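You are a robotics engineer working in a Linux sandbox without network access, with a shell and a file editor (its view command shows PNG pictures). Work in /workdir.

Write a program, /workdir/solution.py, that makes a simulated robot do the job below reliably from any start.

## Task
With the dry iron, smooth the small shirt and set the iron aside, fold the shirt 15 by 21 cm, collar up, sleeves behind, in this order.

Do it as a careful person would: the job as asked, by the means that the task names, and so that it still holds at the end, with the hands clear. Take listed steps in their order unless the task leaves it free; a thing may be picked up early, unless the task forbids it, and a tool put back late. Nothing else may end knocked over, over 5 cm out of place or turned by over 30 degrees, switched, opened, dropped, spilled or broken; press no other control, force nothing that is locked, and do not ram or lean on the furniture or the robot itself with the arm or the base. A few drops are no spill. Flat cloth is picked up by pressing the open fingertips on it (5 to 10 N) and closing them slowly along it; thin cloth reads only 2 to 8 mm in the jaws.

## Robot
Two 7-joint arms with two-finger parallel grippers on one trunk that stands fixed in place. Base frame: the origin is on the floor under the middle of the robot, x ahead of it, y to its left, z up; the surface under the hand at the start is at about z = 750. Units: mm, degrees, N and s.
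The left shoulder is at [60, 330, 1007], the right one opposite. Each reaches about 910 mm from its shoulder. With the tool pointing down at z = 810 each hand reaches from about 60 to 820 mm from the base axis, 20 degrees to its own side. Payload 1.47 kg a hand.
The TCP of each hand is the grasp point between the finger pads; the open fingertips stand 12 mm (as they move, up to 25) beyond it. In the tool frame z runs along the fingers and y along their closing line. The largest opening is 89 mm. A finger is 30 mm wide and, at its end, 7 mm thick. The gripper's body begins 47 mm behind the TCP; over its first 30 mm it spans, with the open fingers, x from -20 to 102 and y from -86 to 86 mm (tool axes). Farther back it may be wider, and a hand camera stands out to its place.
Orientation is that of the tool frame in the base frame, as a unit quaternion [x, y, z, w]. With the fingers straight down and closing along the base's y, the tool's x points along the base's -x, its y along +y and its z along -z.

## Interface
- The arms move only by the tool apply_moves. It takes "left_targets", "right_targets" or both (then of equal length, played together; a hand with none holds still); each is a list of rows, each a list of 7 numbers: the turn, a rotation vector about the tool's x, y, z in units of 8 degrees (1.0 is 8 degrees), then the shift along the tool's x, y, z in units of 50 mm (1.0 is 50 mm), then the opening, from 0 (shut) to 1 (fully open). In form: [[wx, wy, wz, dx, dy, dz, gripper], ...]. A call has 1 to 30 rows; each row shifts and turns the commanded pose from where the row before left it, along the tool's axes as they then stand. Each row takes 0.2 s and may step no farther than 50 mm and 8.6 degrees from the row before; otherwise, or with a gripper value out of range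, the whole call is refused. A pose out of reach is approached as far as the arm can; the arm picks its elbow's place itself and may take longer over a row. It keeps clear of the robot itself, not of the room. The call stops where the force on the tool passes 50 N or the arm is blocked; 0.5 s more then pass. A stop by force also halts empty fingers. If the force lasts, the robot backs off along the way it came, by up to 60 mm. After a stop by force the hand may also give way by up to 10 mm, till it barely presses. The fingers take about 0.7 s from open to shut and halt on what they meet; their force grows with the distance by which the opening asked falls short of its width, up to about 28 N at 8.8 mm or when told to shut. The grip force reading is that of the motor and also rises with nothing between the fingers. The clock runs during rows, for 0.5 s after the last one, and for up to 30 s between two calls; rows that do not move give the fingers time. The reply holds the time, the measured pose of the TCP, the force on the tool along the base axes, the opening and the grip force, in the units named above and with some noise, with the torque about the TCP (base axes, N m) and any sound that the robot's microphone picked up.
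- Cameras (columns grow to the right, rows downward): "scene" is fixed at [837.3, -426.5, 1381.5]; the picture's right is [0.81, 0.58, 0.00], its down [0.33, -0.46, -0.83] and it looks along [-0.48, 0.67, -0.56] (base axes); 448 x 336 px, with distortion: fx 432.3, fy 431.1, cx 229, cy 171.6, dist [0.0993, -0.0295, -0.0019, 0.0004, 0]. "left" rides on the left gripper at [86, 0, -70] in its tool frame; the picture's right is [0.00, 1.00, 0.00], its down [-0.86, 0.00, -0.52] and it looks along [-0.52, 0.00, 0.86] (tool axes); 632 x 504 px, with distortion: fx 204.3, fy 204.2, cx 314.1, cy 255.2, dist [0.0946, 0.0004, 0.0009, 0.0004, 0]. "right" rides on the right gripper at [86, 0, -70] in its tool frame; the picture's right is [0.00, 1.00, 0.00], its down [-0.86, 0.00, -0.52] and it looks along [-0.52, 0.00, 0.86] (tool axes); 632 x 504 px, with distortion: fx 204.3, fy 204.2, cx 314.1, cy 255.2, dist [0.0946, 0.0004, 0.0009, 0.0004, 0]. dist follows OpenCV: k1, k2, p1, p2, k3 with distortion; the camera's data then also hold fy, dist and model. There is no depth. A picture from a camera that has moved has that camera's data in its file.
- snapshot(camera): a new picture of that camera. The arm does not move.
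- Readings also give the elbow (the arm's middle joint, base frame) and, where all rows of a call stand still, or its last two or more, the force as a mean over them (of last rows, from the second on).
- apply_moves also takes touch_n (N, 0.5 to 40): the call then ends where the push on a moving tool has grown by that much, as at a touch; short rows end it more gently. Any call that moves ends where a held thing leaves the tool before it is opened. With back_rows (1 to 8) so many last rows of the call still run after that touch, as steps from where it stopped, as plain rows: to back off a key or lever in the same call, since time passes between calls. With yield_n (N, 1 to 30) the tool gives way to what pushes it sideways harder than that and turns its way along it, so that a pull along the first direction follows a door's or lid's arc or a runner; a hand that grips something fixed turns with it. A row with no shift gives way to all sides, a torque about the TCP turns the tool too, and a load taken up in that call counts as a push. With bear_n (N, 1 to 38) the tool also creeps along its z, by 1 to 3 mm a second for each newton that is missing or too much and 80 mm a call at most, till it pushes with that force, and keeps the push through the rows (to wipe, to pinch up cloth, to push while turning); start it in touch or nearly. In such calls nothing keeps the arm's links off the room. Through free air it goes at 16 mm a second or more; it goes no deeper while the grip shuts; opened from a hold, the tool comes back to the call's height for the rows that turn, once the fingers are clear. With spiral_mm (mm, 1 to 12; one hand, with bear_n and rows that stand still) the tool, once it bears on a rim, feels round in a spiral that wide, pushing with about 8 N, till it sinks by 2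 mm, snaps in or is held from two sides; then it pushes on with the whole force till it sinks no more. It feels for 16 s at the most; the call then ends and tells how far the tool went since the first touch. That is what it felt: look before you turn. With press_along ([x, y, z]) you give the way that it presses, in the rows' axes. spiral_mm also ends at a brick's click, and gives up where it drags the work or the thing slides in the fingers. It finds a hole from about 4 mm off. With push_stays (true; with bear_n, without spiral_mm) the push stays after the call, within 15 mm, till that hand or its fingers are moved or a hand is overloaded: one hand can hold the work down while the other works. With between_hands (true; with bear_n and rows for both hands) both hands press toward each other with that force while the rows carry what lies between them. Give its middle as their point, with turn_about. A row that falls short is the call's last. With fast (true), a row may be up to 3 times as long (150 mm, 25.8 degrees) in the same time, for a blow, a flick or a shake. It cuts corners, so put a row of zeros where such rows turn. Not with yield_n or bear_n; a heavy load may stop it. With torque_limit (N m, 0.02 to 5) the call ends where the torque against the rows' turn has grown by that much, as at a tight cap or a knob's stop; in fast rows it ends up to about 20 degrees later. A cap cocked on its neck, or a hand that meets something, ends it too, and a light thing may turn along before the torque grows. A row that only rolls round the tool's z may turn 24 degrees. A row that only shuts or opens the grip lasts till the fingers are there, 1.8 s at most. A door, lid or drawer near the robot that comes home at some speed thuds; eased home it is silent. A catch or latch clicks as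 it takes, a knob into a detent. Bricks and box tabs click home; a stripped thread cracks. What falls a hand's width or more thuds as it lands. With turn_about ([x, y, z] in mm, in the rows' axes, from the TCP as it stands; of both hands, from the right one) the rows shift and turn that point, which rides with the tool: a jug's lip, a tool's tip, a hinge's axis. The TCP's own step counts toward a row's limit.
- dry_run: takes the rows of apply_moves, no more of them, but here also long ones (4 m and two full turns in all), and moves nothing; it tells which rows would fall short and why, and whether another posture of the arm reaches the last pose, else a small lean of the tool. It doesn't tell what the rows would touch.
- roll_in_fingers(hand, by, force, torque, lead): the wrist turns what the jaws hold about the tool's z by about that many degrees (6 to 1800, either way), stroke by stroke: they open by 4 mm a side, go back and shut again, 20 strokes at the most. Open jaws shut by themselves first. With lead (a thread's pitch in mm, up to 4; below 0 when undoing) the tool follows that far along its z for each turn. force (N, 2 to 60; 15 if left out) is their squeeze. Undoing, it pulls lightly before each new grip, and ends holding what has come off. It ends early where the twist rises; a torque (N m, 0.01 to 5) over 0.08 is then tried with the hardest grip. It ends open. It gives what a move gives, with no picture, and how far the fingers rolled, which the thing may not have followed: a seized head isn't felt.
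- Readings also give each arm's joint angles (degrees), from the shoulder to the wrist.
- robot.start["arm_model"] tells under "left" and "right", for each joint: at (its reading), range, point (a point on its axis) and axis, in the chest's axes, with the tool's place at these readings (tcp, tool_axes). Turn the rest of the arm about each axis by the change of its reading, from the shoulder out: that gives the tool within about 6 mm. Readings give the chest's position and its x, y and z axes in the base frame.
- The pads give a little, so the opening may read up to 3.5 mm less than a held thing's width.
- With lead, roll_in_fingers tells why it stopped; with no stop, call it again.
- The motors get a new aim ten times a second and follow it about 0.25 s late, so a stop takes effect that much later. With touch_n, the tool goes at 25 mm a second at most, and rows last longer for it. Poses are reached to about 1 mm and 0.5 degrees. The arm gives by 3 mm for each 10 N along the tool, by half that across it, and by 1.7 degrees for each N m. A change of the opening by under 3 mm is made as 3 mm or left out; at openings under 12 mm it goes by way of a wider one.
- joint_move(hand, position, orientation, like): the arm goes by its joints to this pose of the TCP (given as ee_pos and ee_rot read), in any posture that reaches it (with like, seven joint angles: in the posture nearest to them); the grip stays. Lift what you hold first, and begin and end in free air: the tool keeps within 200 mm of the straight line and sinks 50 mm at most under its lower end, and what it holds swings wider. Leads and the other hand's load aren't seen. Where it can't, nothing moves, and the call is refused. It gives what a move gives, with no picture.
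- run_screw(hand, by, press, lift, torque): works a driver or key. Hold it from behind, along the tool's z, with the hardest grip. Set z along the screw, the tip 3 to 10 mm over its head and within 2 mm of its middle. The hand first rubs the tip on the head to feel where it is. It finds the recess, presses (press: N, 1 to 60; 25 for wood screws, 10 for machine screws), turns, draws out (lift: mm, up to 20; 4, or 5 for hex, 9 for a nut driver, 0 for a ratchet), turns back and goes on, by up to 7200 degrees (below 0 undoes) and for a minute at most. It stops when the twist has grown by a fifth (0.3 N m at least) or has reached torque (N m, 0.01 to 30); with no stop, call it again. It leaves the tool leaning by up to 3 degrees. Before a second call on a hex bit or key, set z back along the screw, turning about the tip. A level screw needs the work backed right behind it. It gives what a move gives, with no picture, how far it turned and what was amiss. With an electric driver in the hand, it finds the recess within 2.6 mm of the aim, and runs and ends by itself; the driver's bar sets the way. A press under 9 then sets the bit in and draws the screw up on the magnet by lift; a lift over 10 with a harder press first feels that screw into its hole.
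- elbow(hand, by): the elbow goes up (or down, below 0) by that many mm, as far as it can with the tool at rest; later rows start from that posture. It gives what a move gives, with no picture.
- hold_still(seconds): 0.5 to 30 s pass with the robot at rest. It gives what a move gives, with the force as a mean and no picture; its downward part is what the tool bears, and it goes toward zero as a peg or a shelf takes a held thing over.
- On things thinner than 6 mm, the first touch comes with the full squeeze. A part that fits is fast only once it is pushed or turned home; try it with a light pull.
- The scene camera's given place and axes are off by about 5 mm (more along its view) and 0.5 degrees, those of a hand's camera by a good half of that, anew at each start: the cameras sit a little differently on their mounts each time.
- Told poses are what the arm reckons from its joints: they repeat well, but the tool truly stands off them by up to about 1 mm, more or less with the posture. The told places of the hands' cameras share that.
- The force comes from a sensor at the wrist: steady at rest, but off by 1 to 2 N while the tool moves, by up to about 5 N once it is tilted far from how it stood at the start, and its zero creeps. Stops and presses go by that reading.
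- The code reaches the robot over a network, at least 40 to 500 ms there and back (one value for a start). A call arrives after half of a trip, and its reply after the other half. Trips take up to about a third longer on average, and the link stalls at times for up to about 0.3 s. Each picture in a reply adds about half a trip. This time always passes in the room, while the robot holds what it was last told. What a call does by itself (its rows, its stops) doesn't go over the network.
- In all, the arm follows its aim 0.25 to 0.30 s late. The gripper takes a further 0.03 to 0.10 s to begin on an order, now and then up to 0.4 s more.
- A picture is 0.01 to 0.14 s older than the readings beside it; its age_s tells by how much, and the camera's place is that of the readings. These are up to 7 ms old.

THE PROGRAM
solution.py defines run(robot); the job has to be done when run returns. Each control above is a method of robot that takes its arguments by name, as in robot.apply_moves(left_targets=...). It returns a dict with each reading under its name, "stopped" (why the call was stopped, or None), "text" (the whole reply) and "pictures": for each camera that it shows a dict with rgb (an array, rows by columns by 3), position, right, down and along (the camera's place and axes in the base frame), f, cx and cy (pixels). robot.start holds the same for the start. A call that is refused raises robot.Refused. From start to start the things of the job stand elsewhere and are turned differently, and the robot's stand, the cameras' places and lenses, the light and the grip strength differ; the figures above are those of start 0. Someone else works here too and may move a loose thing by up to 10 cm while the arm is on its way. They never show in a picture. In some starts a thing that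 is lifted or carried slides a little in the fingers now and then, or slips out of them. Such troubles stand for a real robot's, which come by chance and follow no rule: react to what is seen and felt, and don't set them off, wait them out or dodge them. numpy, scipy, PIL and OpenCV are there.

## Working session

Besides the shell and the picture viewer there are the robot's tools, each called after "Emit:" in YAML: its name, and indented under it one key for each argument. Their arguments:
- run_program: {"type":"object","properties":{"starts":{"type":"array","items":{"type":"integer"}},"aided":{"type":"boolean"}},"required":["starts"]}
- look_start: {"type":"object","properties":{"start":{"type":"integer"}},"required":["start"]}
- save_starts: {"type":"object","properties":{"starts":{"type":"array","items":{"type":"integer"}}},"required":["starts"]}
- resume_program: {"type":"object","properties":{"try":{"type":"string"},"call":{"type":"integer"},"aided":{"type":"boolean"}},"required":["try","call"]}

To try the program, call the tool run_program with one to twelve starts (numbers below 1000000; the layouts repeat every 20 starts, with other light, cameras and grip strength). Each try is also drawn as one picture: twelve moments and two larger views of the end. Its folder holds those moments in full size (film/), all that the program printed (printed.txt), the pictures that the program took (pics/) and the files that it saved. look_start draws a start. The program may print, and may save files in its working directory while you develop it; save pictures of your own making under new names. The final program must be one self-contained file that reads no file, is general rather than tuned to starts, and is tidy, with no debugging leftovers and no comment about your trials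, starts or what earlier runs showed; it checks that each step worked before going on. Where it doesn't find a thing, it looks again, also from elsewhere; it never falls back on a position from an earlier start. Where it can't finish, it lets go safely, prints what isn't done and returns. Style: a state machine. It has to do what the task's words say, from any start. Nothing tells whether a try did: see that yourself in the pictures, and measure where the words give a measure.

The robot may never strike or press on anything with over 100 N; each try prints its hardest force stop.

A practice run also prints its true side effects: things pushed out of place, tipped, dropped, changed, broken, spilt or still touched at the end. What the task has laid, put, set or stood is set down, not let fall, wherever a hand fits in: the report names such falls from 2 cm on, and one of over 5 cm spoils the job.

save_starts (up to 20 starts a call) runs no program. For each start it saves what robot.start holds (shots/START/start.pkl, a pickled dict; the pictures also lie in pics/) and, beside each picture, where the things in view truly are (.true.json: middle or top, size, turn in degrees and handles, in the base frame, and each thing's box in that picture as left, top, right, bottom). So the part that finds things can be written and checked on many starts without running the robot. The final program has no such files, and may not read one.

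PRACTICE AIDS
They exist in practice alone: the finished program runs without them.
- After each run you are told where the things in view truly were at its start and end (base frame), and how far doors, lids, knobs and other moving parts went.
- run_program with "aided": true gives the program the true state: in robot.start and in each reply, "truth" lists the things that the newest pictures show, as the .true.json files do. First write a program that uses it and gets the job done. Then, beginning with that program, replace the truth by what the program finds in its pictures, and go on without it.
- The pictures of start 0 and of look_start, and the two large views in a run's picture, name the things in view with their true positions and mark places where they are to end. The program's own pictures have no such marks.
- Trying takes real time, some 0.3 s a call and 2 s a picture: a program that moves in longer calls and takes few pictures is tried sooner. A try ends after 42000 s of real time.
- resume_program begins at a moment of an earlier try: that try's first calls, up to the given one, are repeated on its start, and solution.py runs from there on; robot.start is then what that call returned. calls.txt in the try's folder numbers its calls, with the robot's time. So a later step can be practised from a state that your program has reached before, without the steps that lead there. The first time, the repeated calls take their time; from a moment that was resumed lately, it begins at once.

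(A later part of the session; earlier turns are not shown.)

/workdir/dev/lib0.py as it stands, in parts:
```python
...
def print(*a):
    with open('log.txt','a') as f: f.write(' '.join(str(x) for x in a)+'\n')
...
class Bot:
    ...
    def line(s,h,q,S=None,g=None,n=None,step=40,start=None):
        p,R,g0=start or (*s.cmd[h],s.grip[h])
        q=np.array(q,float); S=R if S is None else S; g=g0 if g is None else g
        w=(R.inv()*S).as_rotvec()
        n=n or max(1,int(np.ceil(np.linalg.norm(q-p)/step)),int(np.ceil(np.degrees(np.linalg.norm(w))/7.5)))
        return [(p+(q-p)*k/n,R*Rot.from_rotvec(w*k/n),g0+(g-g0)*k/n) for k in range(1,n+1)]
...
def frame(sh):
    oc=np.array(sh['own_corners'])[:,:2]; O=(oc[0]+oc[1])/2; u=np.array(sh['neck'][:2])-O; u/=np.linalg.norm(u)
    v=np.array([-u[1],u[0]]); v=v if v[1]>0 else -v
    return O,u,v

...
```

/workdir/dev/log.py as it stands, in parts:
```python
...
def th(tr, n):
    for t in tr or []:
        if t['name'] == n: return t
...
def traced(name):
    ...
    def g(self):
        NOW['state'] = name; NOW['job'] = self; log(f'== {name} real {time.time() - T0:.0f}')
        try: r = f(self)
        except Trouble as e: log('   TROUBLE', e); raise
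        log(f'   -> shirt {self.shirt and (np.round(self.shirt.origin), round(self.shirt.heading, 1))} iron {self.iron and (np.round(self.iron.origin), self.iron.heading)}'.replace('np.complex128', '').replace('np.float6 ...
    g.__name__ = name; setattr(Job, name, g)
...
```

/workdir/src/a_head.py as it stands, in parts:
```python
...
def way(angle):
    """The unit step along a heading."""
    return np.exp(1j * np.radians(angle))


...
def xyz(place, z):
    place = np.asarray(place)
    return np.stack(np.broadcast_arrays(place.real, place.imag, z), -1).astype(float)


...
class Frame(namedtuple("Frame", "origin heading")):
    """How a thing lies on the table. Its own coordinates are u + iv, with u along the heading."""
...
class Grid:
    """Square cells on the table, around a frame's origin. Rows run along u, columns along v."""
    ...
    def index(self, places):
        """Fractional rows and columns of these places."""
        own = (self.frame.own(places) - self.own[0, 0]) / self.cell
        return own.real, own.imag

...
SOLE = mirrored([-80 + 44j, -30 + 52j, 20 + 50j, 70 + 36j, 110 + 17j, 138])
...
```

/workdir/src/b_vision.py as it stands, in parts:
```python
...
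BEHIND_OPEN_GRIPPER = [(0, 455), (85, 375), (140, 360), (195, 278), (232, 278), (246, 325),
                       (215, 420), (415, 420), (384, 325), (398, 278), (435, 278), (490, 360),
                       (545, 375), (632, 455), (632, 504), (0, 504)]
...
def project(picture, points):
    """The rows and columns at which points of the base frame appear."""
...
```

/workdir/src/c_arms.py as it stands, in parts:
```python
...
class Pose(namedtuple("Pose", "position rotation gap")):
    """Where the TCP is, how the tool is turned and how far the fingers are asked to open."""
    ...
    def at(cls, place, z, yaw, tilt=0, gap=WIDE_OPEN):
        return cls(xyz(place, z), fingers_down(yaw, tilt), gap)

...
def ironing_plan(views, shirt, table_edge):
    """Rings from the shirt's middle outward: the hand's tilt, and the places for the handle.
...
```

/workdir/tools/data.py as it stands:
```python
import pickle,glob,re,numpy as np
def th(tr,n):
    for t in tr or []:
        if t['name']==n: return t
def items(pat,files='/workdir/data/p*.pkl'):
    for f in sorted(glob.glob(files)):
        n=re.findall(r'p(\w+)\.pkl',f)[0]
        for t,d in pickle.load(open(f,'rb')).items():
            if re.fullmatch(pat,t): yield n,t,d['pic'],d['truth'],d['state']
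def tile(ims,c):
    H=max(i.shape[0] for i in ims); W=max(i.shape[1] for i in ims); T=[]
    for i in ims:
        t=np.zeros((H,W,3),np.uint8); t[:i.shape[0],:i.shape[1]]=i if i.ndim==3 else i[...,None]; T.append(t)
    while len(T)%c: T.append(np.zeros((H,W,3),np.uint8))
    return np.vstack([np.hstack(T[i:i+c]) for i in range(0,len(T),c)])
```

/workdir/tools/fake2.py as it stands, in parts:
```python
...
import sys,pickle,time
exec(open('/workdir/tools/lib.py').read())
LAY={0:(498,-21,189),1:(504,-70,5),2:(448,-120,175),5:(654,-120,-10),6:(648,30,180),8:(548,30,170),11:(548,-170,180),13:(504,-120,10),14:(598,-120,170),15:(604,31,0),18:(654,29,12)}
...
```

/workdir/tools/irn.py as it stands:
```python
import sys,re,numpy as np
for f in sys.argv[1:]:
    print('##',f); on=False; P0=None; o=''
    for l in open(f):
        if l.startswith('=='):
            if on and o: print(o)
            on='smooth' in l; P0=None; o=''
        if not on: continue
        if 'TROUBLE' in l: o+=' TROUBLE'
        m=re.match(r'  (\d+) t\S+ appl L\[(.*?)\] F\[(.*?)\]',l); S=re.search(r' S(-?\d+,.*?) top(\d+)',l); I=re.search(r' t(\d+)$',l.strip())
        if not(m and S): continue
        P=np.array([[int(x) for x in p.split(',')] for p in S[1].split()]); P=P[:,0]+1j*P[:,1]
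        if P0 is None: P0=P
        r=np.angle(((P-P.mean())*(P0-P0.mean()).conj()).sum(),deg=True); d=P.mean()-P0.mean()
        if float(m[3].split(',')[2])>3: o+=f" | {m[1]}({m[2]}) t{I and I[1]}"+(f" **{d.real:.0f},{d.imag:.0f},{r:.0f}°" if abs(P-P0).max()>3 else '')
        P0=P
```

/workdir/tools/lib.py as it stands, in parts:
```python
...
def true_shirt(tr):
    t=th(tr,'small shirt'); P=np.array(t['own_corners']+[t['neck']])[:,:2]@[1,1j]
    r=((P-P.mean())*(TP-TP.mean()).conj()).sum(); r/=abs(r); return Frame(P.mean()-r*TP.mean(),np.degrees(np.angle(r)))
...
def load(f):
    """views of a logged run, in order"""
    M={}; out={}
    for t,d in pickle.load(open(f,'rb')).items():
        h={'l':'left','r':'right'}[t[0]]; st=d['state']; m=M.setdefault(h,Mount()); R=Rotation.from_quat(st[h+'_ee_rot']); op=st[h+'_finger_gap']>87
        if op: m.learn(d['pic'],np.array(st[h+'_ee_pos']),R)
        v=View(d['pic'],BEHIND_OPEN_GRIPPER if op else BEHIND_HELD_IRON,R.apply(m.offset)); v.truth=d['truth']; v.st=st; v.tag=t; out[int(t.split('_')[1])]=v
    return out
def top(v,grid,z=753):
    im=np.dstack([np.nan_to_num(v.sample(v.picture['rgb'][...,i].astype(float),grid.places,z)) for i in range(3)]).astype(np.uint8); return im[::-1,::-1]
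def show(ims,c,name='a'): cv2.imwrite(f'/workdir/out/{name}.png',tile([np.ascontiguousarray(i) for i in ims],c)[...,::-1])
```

View /workdir/out/a.png

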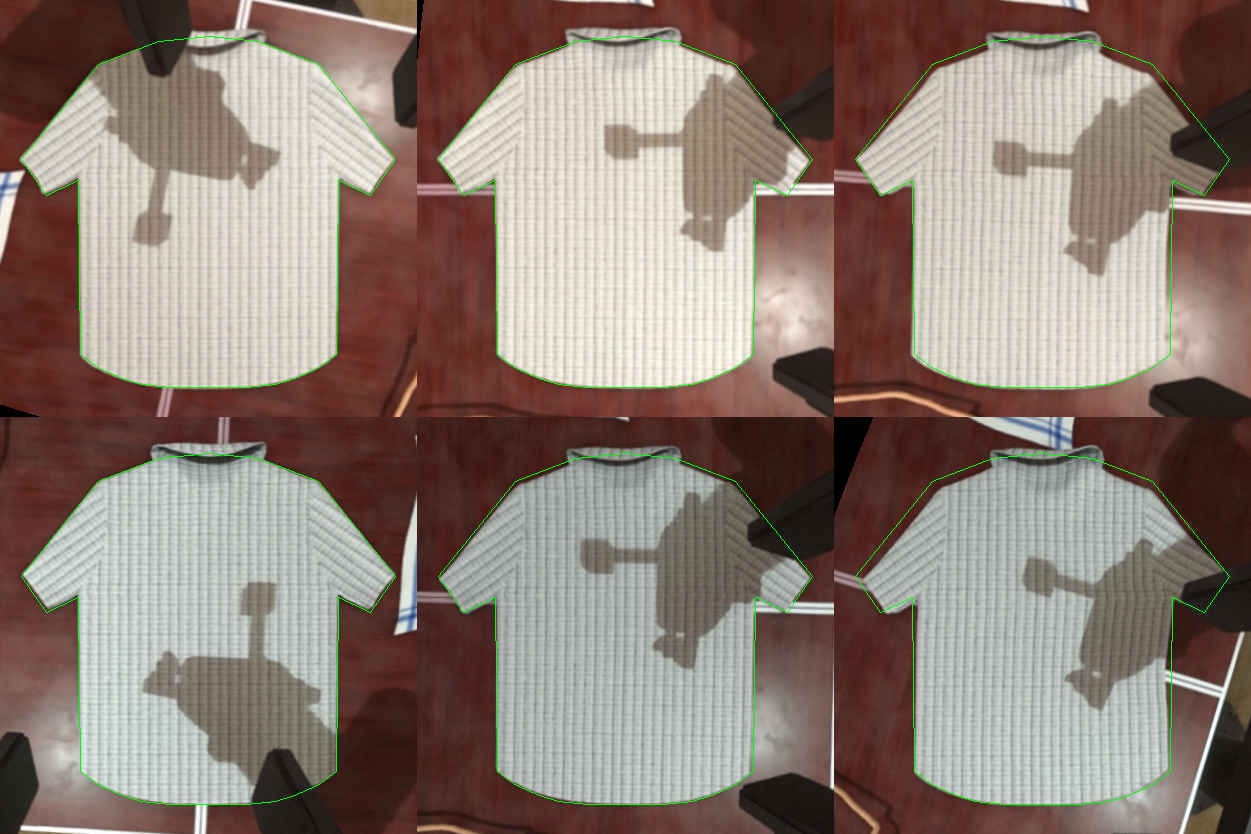

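```bash
cd /workdir && cat > /tmp/c.py <<'E'
exec(open('/workdir/tools/lib.py').read())
import re
ims=[]
for n in (0,13,15,4,17,6,11,18):
    V=load(f'data/r13_{n}.pkl'); sm=[k for k in V if 'smooth' in V[k].tag]
    L=open(f'data/r13_{n}.txt').read().split('\n')
    calls=[(int(m[1]),complex(int(m[2]),int(m[3])),m[4]) for l in L for m in [re.match(r'  (\d+) t\S+ appl L\[(\d+),(-?\d+),8[45]\d\] F\[(.*?)\]',l)] if m and float(m[4].split(',')[2])>3 and 'R[' not in l]
    k=max(j for j in sm if j<calls[0][0]); ks=[j for j in V if 'align' in V[j].tag and j<k][-3:]; vs=[V[j] for j in ks]; sh=Frame(*V[k].st['shirt'])
    tilt,path=ironing_plan(vs,sh,V[k].st['edge']); print(n,tilt,np.round(sh.origin),[c[2] for c in calls])
    g=Grid(sh,260,260,1.7); im=top(vs[0],g).copy(); H=im.shape[0]-1
    px=lambda p:np.round(np.c_[H-g.index(np.array(p))[1],H-g.index(np.array(p))[0]]).astype(np.int32)
    cv2.polylines(im,[px(path)],False,(0,0,255),1)
    for c,p,_ in calls: cv2.putText(im,str(c),tuple(px([p])[0].tolist()),0,.4,(255,0,0),1); cv2.circle(im,tuple(px([p])[0].tolist()),2,(255,0,0),-1)
    cv2.polylines(im,[px(Frame(calls[-2][1],138).at(SOLE))],True,(0,160,0),1)
    cv2.putText(im,str(n),(5,15),0,.6,(255,255,0),2); ims.append(im)
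show(ims,4)
E
python3 /tmp/c.py
```

```text
0 10 (500+4j) ['1.6,2.6,5.6', '0.3,-2.1,5.6', '1.1,2.2,5.4', '-0.9,-1.6,6.2', '-1.9,-1.5,6.5', '2.0,-0.9,5.8', '0.2,2.8,7.7', '-2.3,-1.0,6.0']
13 30 (498-98j) ['-1.1,1.0,6.3', '0.5,-2.0,5.9', '-0.9,0.7,6.0', '1.3,-1.7,5.4', '2.2,0.2,6.0', '2.3,3.8,5.7', '-1.3,0.9,6.3', '0.6,-1.7,4.8']
15 30 (600+55j) ['-1.3,1.1,7.2', '-0.2,-2.0,6.4', '-1.5,0.5,7.1', '1.3,-2.1,5.2', '1.8,-0.7,5.3', '2.1,2.7,6.0', '-1.9,0.2,6.0', '1.0,-2.1,5.5']
4 30 (585-54j) ['0.2,2.0,6.4', '0.9,-1.3,5.5', '1.5,2.6,6.5', '-2.0,1.3,7.0', '1.3,-1.3,5.5', '2.0,0.3,5.8', '-1.7,-0.4,6.2', '-1.4,-0.2,6.3']
17 30 (670+50j) ['-0.3,2.2,7.2', '0.4,-1.4,5.3', '-0.3,2.0,6.6', '-2.5,0.4,7.0', '0.3,-1.5,5.7', '2.7,0.3,6.2', '-1.6,-0.5,5.9']
6 30 (650+59j) ['1.5,1.4,6.8', '-0.2,-1.6,5.9', '0.5,1.5,5.8', '-0.9,-1.4,5.9', '-2.0,-1.8,6.6', '2.4,-0.4,6.1', '0.3,1.7,6.4', '-2.1,-1.2,6.8']
11 30 (552-148j) ['3.0,-0.7,4.4', '0.2,-3.5,5.6', '3.1,0.4,4.9', '-0.6,-2.2,3.7', '0.4,-3.3,5.5', '2.9,-0.9,6.2', '-1.8,-2.4,6.2']
18 30 (651+48j) ['2.1,1.0,5.1', '-0.7,-1.0,5.9', '3.0,0.9,4.6', '-0.4,-0.1,7.2', '-0.8,-0.7,5.3', '2.2,0.4,5.9', '-1.7,-0.3,6.2', '-2.2,-0.6,5.9']
```

View /workdir/out/a.png

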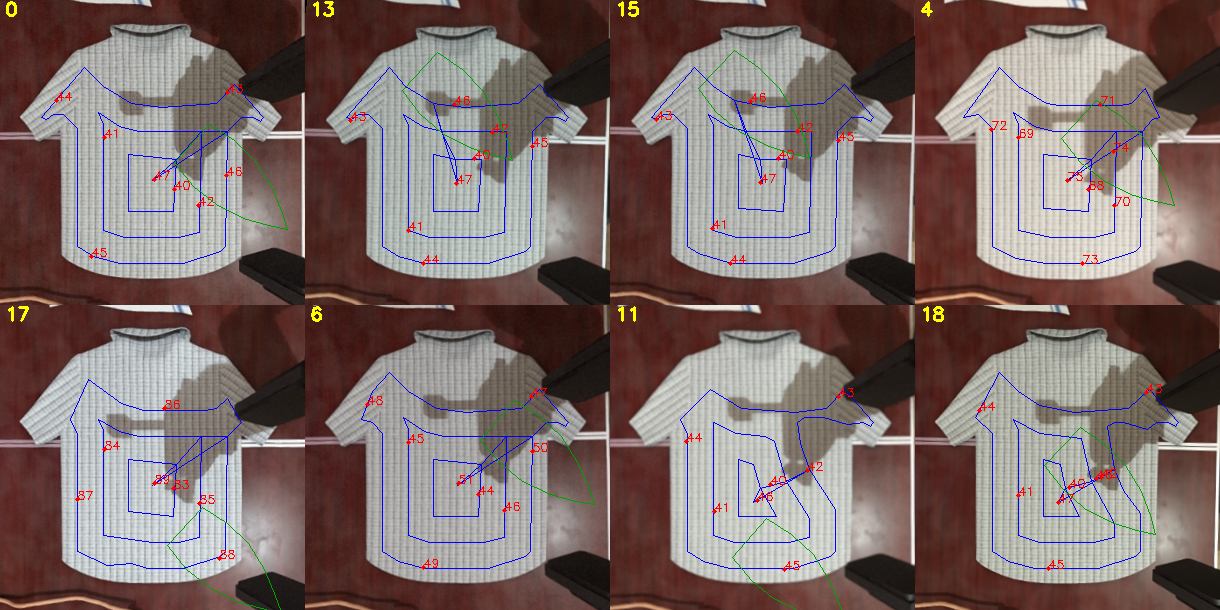

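```bash
cd /workdir && cat > /tmp/c.py <<'E'
exec(open('/workdir/tools/lib.py').read())
ims=[]
for n in (6,11,18):
    V=load(f'data/r13_{n}.pkl'); ks=[j for j in V if 'inspect' in V[j].tag]
    for i in range(0,len(ks),3):
        v=V[ks[i]]; g=Grid(Frame(v.st['shirt'][0],-90),260,170,1.3); im=top(v,g,756).copy()
        for u in range(-250,251,50): r=int(im.shape[0]-1-g.index(g.frame.at(u))[0]); cv2.line(im,(0,r),(8,r),(255,255,0)); cv2.putText(im,str(u),(10,r+4),0,.35,(255,255,0))
        ims.append(im)
print(th(v.truth,'small shirt'))
show(ims,5)
E
python3 /tmp/c.py; python3 tools/lg.py data/r13_6.txt 66 125 | cut -c1-200
```

```text
{'name': 'small shirt', 'centre': [500.0, 134.0, 761.0], 'corners': [[575.0, 50.0, 757.0], [571.0, 246.0, 751.0], [421.0, 240.0, 759.0], [435.0, 43.0, 773.0]], 'top_z': 780.0, 'own_corners': [[493.0, 211.0, 765.0], [521.0, 208.0, 758.0], [505.0, 202.0, 765.0], [491.0, 202.0, 766.0]], 'lies_open': 0.27, 'neck': [492.0, 249.0, 757.0]}
66 t160.9 join L[280,480,999] F[-0.2,-0.2,0.4] g88.9 q[-34,-43,0,148,0,75,-34] S-167,-154,1 -175,151,2 168,139,1 175,-122,1 203,8,6 top779 I[742,399,861] y2 t0
-> shirt ((650+59j), (-91.0)) iron ((735+403j), (-1))
== align_shirt real 3757
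67 t165.5 L[280,480,1000] F[0.2,-0.1,0.6] g88.9 R[530,123,986] F[-1,0,0.1] g88.9
69 t168.5 L[280,480,1000] F[-0.5,-0.1,0.6] g88.9 R[454,-44,984] F[-1,-0.1,0] g88.9
71 t171.7 L[280,480,1000] F[-0.2,0.1,0.5] g88.9 R[570,-101,985] F[-1.2,-0.8,-0.2] g88.9
-> shirt ((650+58j), (-89.0)) iron ((735+403j), (-1)) S-173,-148,1 -171,157,2 172,133,1 170,-128,1 202,1,6 top779
== fold_side real 3785
73 t177.7 join R[444,-52,950] F[-0.7,0.1,-0.2] g88.9 q[-1,2,37,118,-1,60,126]
74 t180.3 join L[502,255,950] F[-0.3,-0.3,0.5] g88.9 q[5,-3,4,123,0,60,-79]
75 t182.4 L[503,207,867] F[-0.4,-0.1,0.4] g88.9 R[445,-7,866] F[-0.6,0.3,0.1] g88.9
78 t184.9 L[502,209,804] F[0,-0.2,0.3] g45.8 R[444,-6,804] F[-0.5,0,-0.5] g46.5
79 t186.2 L[503,209,779] F[0.1,-0.2,0.5] g45.8 R[445,-6,779] F[-0.7,0.3,-0.3] g46.5
80 t193.3 L[527,208,777] F[-0.2,-0.6,6.8] g3.5 R[468,-4,777] F[-0.8,0,6.6] g3.5 S-173,-122,3 -171,152,2 171,127,1 168,-134,1 201,-5,6 top779
81 t195.7 L[371,207,780] F[-0.5,-0.4,0.1] g3.5 R[313,-11,781] F[-0.7,0.3,-0.2] g3.1 S-174,-278,6 -171,8,2 172,-19,1 167,-277,-8 202,-151,6 top780
82 t198.9 L[477,209,789] F[-0.1,-0.5,0.5] g3.5 R[536,-5,789] F[-0.6,0.2,0.4] g3.1 S-174,-19,14 -171,161,2 173,133,1 168,-12,10 203,1,6 top780
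83 t201.4 L[494,208,848] F[-0.1,-0.2,0.2] g26.9 R[553,-5,849] F[-0.7,0,0.1] g27.3 S-172,4,15 -171,161,2 173,133,1 169,-16,9 203,1,6 top780
84 t202.7 L[493,208,925] F[-0.4,0,0.4] g26.9 R[553,-5,925] F[-0.6,0.3,0] g27.3
-> shirt ((497+55j), (-89.0)) iron ((735+403j), (-1))
== inspect_side real 4264
85 t206.3 L[279,480,1001] F[-0.5,-0.3,0.7] g88.9 R[378,120,986] F[-0.9,-0.2,0.1] g88.9
87 t208.4 L[280,480,1000] F[-0.6,0,0.3] g88.9 R[330,-49,985] F[-1,-0.2,0.2] g88.9
89 t211.2 L[280,479,1000] F[-0.5,0,0.2] g88.9 R[418,-105,985] F[-1,-0.5,-0.1] g88.9
-> shirt ((497+58j), (-90.2)) iron ((735+403j), (-1)) S-170,0,15 -171,157,2 173,137,1 172,-12,9 205,6,6 top780
== fold_side real 4293
91 t215.6 join R[672,-64,951] F[-0.9,0.1,0.2] g88.9 q[21,41,2,61,2,76,112]
92 t218.7 join L[642,256,951] F[-0.4,-0.3,0] g88.9 q[-14,26,26,88,-12,69,-76]
93 t220.8 L[643,210,866] F[-0.6,0,0.6] g88.9 R[704,-5,867] F[-0.9,0.1,0.1] g88.9
96 t223.3 L[643,211,804] F[-0.5,-0.2,0.6] g45.8 R[704,-5,805] F[-1.2,0.5,-0.7] g45.8
97 t224.8 L[643,210,778] F[-0.6,-0.4,0.8] g45.8 R[704,-5,780] F[-0.7,0.2,-0.3] g45.8
98 t231.9 L[622,210,778] F[0.2,-0.2,7.2] g4.5 R[683,-4,778] F[0.1,0.1,6.9] g3.5 S-173,9,15 -168,125,2 172,141,1 170,-9,9 203,9,6 top778
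99 t235.0 L[528,211,784] F[-0.3,-0.6,0.3] g4.5 R[471,-6,786] F[-1,0.6,0.4] g3.5 S-175,-2,15 -170,31,9 166,30,10 169,-3,9 201,17,6 top779
100 t236.8 L[512,212,849] F[-0.3,-0.5,0] g27.3 R[455,-4,849] F[-0.7,-0.1,-0.8] g26.2 S-175,-2,15 -171,19,16 167,34,9 168,-3,9 201,17,6 top779
101 t238.0 L[512,212,925] F[-0.3,-0.4,0.3] g27.3 R[456,-4,925] F[-0.6,0.1,0.1] g26.2
-> shirt ((497+58j), (-90.2)) iron ((735+403j), (-1))
== inspect_side real 4576
102 t241.4 L[280,481,998] F[-0.2,-0.1,0.3] g88.9 R[378,124,986] F[-0.9,0,0.2] g88.9
104 t244.5 L[281,480,1000] F[-0.4,0.1,0.4] g88.9 R[330,-47,984] F[-0.8,-0.1,0] g88.9
106 t247.2 L[280,479,1000] F[-0.7,-0.4,1.1] g88.9 R[417,-101,985] F[-0.9,-0.3,-0.2] g88.9
-> shirt ((497+58j), (-90.2)) iron ((735+403j), (-1))
== fold_in_half real 4602
108 t251.1 join R[320,-500,1001] F[-0.7,0.4,0.2] g88.9 q[-36,-44,-3,151,9,61,-42] S-174,-1,15 -170,20,16 169,20,9 168,-17,9 202,1,6 top779
109 t254.6 join L[512,-91,951] F[0.2,-0.1,0.3] g88.9 q[36,30,9,79,-5,71,48]
110 t256.7 L[511,-137,873] F[-0.1,0,0.4] g88.9
112 t258.7 L[510,-138,810] F[0,-0.1,0.4] g45.5
113 t260.0 L[512,-137,786] F[-0.3,-0.4,0.7] g45.5
114 t267.5 L[512,-137,783] F[-0.3,-0.4,0.8] g7.3 S-174,-1,15 -170,20,16 169,20,9 168,-17,10 197,2,6 top785
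115 t271.9 L[495,288,796] F[0.1,0.2,1.3] g7.3 S-174,-1,15 -169,20,14 -152,10,16 -130,-46,8 -209,1,28 top795
116 t273.8 L[492,327,889] F[0.2,-0.1,0.7] g36.4 S-174,-1,15 -169,21,13 -152,10,16 -130,-46,8 -206,1,7 top785
117 t274.7 L[493,327,925] F[-0.4,0.3,0.8] g36.4
-> shirt ((504+59j), (-87.7)) iron ((735+403j), (-1))
== inspect_packet real 4794
118 t279.6 L[281,482,1001] F[-0.4,-0.1,0.5] g88.9 R[381,228,983] F[-0.9,-0.1,0.1] g88.9
120 t281.8 L[280,480,999] F[-0.3,0,0.7] g88.9 R[330,57,985] F[-0.6,-0.1,0.3] g88.9
122 t284.6 L[280,480,1000] F[-0.2,0,0.5] g88.9 R[419,5,984] F[-1.3,-0.3,0.2] g88.9
-> shirt ((504+59j), (-87.7)) iron ((735+403j), (-1))
== withdraw real 4816
124 t287.8 join R[321,-499,1000] F[-1.2,0.3,0.1] g88.9 q[-36,-44,-3,152,8,60,-42]
-> shirt ((504+59j), (-87.7)) iron ((735+403j), (-1))
```

View /workdir/out/a.png

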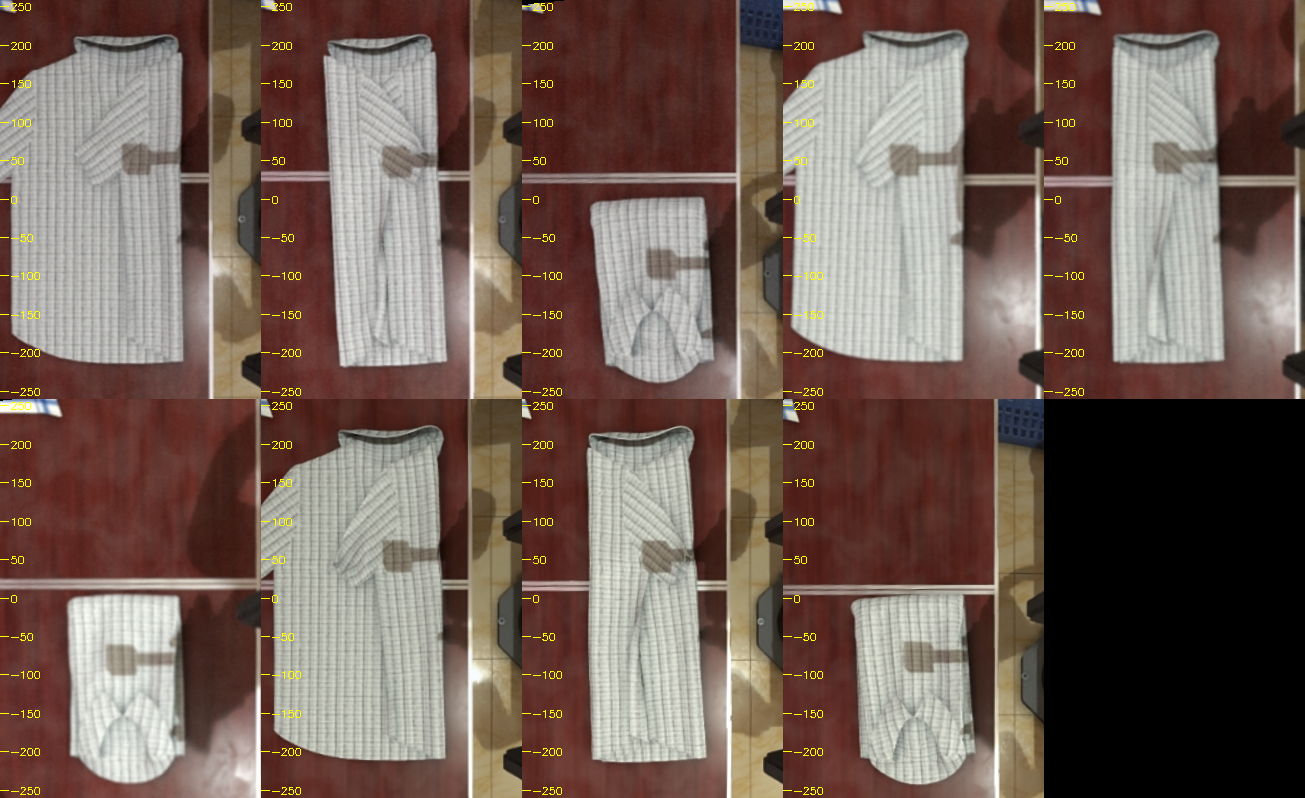

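```bash
cd /workdir && ls runs/013_start18/film | head -20; cat > /tmp/c.py <<'E'
exec(open('/workdir/tools/lib.py').read())
ims=[]
V=load('data/r13_18.pkl')
def crop(v,P,w):
    r,c=project(v.picture,np.array(P,float)); r,c=int(r),int(c); im=np.pad(v.picture['rgb'],((w,w),(w,w),(0,0)))[r:r+2*w,c:c+2*w]; return cv2.resize(im,(400,400),interpolation=cv2.INTER_CUBIC)
ks=[j for j in V if 'inspect_packet' in V[j].tag]
for j in ks: ims.append(crop(V[j],[497,200,765],60))
k=[j for j in V if 'fold_in_half' in V[j].tag][0]; ims.append(crop(V[k],th(V[k].truth,'small shirt')['neck'],130))
ks=[j for j in V if 'inspect_side' in V[j].tag][-3:]
for j in ks[::2]: ims.append(crop(V[j],th(V[j].truth,'small shirt')['neck'],55))
show(ims,3)
E
python3 /tmp/c.py
```

```text
00_0s.png
01_21s.png
02_38s.png
03_52s.png
04_70s.png
05_92s.png
06_112s.png
07_134s.png
08_163s.png
09_190s.png
10_228s.png
11_265s.png
```

View /workdir/out/a.png

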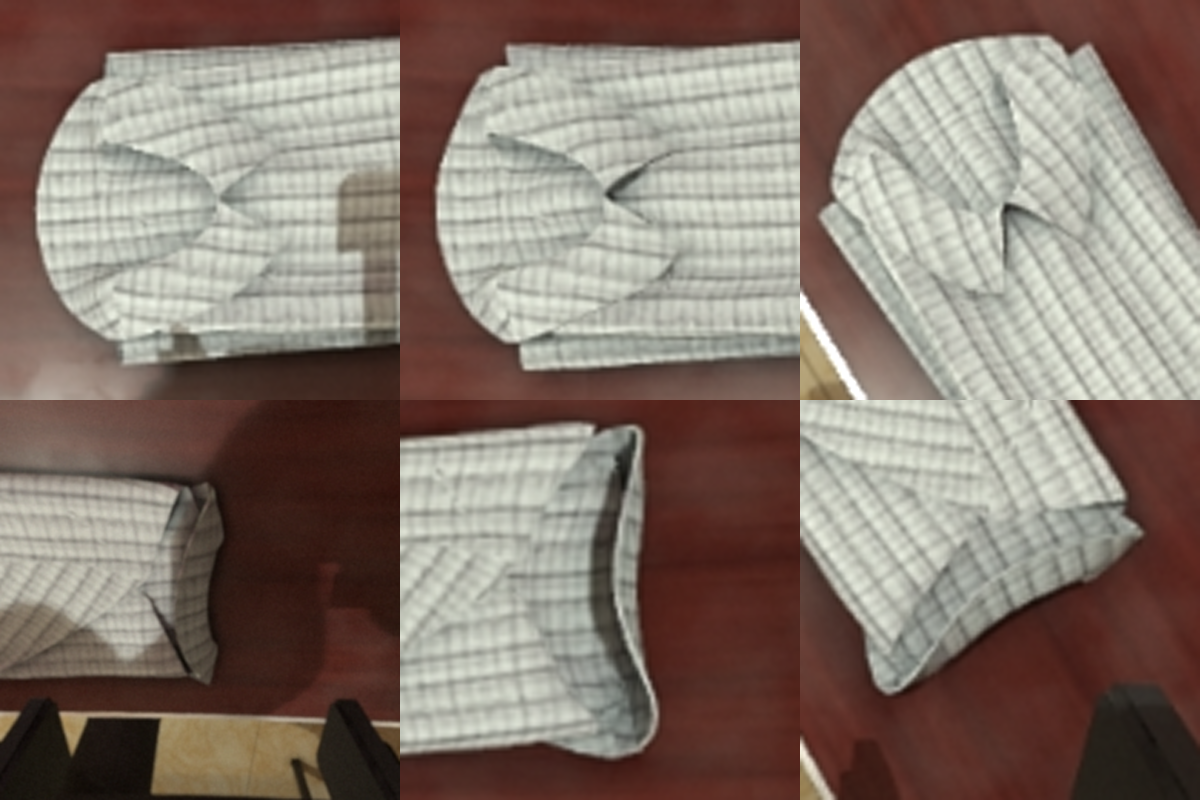

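```bash
cd /workdir
for n in 6 11 5; do grep -B3 -A1 TROUBLE data/r13_$n.txt | sed 's/ S-\?[0-9].*//' | cut -c1-260 | head -12; echo; done; grep -n "cwd\|style" dev/e5.py | head -5
cat > /tmp/g.py <<'E'
exec(open('/workdir/tools/lib.py').read())
g=Grid(Frame(0,0),250,250,10); roi=(abs(g.own)<300)
hid=cv2.fillPoly(np.zeros((504,632),np.uint8),[np.array(BEHIND_OPEN_GRIPPER)],1)>0
def cam(place,yaw,z=985):
    p=Pose.at(place,z,yaw,31); R=p.rotation
    pic=dict(position=p.position+R.apply([86,0,-70]),right=R.apply([0,1,0]),down=R.apply([-.856,0,-.517]),along=R.apply([-.517,0,.856]),f=204,fy=204,cx=314,cy=255,dist=[.0946,0,0,0,0])
    r,c=project(pic,xyz(g.places,753)); ok=(r>0)&(r<503)&(c>0)&(c<631); ok[ok]=~hid[r[ok].astype(int),c[ok].astype(int)]
    return complex(*pic['position'][:2]),ok
D=np.array([-92+61j]+[r*way(a) for r in (60,120,170) for a in range(0,360,30)])
def bad(c): return ~c[1][None]|(abs(g.places[None]-c[0]-D[:,None,None])<70)
def score(cs):
    b=(np.all([bad(c) for c in cs],axis=0)&roi).sum((1,2)); return b[0],b.max(),b.mean().round(1)
print('old',score([cam(-120+65j,0),cam(-120-105j,0),cam(-80-160j,60)]))
C={(p,y):bad(cam(p,y)) for p in [complex(x,y) for x in (-120,-60,0,60) for y in (-240,-180,-120,-60,0,60,120)] for y in (0,30,60,90) if not(y>0 and p.imag>0) and not (y==0 and p.real>-60)}
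K=list(C); A=np.array([C[k][:,roi] for k in K]); res=[]
for i in range(len(K)):
    for j in range(i):
        b=(A[i]&A[j]&A[:j]).sum(2)
        if len(b): k=np.argmin(b.mean(1)+b[:,0]); res.append((b[k].mean()+b[k,0],b[k,0],b[k].max(),K[i],K[j],K[k]))
res.sort(key=lambda r:r[0])
for r in res[:12]: print(r)
E
python3 /tmp/g.py | sed 's/np.float64//g;s/np.int64//g'
```

```text
  16 t28.9 appl L[714,143,779] F[0.0,-0.5,0.2] g36.0 R[529,-11,780] F[-0.1,-0.2,0.0] g36.4
  17 t33.8 appl L[530,101,777] F[0.0,-0.3,3.5] g36.0 R[715,-56,777] F[-1.1,-0.5,3.9] g36.4
  18 t36.2 appl L[529,101,923] F[-0.4,-0.7,0.2] g36.0 R[713,-56,903] F[-0.2,-0.3,-0.3] g36.4 TEXT right hand out of reach, approached as far as the arm can: row 4 (row 4: the arm is stretched; short by 20.0 mm and 0.0 degrees)
   TROUBLE the right hand fell short of its goal
  19 t37.1 appl L[529,101,923] F[-0.3,-0.6,0.2] g36.0

  108 t260.6 appl R[459,-350,785] F[-0.2,-0.2,0.4] g1.9
  109 t265.2 appl R[458,75,797] F[-0.9,-0.8,-0.9] g1.7
  110 t268.4 appl R[456,114,861] F[-1.1,-0.9,-0.4] g36.0 TEXT right hand out of reach, approached as far as the arm can: row 6 (row 6: the arm is stretched; short by 31.0 mm and 0.0 degrees)
   TROUBLE the right hand fell short of its goal
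  111 t269.5 appl R[456,114,861] F[-0.7,-0.7,-0.4] g36.0

   -> shirt ((723-93j), (-88.6)) iron ((742+250j), (0))
== smooth real 598
  49 t104.7 appl L[702,17,887] F[0.2,-0.3,-8.9] g27.9 TEXT left hand out of reach, approached as far as the arm can: row 22 (row 22: the arm is stretched; short by 15.0 mm and 0.0 degrees)
   TROUBLE the left hand fell short of its goal
  50 t107.5 appl L[702,17,849] F[-0.1,0.1,-5.8] g27.9 q[17,66,28,38,-26,80,-8] STOP stopped in row 10 (left hand): the force on the tool changed by as much as was asked; the 
--
   -> shirt ((723-93j), (-88.6)) iron ((703+15j), (137))
== smooth real 864
  59 t122.7 appl L[700,16,886] F[0.1,0.2,-8.5] g27.9 TEXT left hand out of reach, approached as far as the arm can: row 1 (row 1: the arm is stretched; short by 6.0 mm and 1.0 degrees)
   TROUBLE the left hand fell short of its goal
  60 t125.5 appl L[700,15,849] F[-0.3,0.0,-5.8] g27.9 q[40,69,-46,37,42,84,-28] STOP stopped in row 10 (left hand): the force on the tool changed by as much as was asked; the 
--

old ((52), (118), (15.7))
((0.0), (0), (0), ((-120+120j), 0), ((-120-60j), 0), ((-120-240j), 60))
((0.0), (0), (0), ((-120+120j), 0), ((-120-60j), 30), ((-120-240j), 60))
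((0.0), (0), (0), ((-60-240j), 90), ((-120+120j), 0), ((-120-60j), 30))
((0.0), (0), (0), ((-60-120j), 60), ((-120+0j), 30), ((-120-240j), 90))
((0.0), (0), (0), ((-60-60j), 0), ((-120-60j), 90), ((-120-240j), 60))
((0.0), (0), (0), ((-60-60j), 0), ((-120+120j), 0), ((-120-240j), 60))
((0.0), (0), (0), ((-60-60j), 0), ((-60-240j), 60), ((-120+120j), 0))
((0.0), (0), (0), ((-60-60j), 30), ((-60-240j), 60), ((-120+120j), 0))
((0.0), (0), (0), ((-60-60j), 60), ((-60-240j), 90), ((-120-60j), 0))
((0.0), (0), (0), ((-60+120j), 0), ((-60-240j), 90), ((-120-60j), 60))
((0.0), (0), (0), ((-60+120j), 0), ((-60-60j), 30), ((-120-240j), 60))
((0.0), (0), (0), (-240j, 60), ((-120+120j), 0), ((-120-120j), 30))
```

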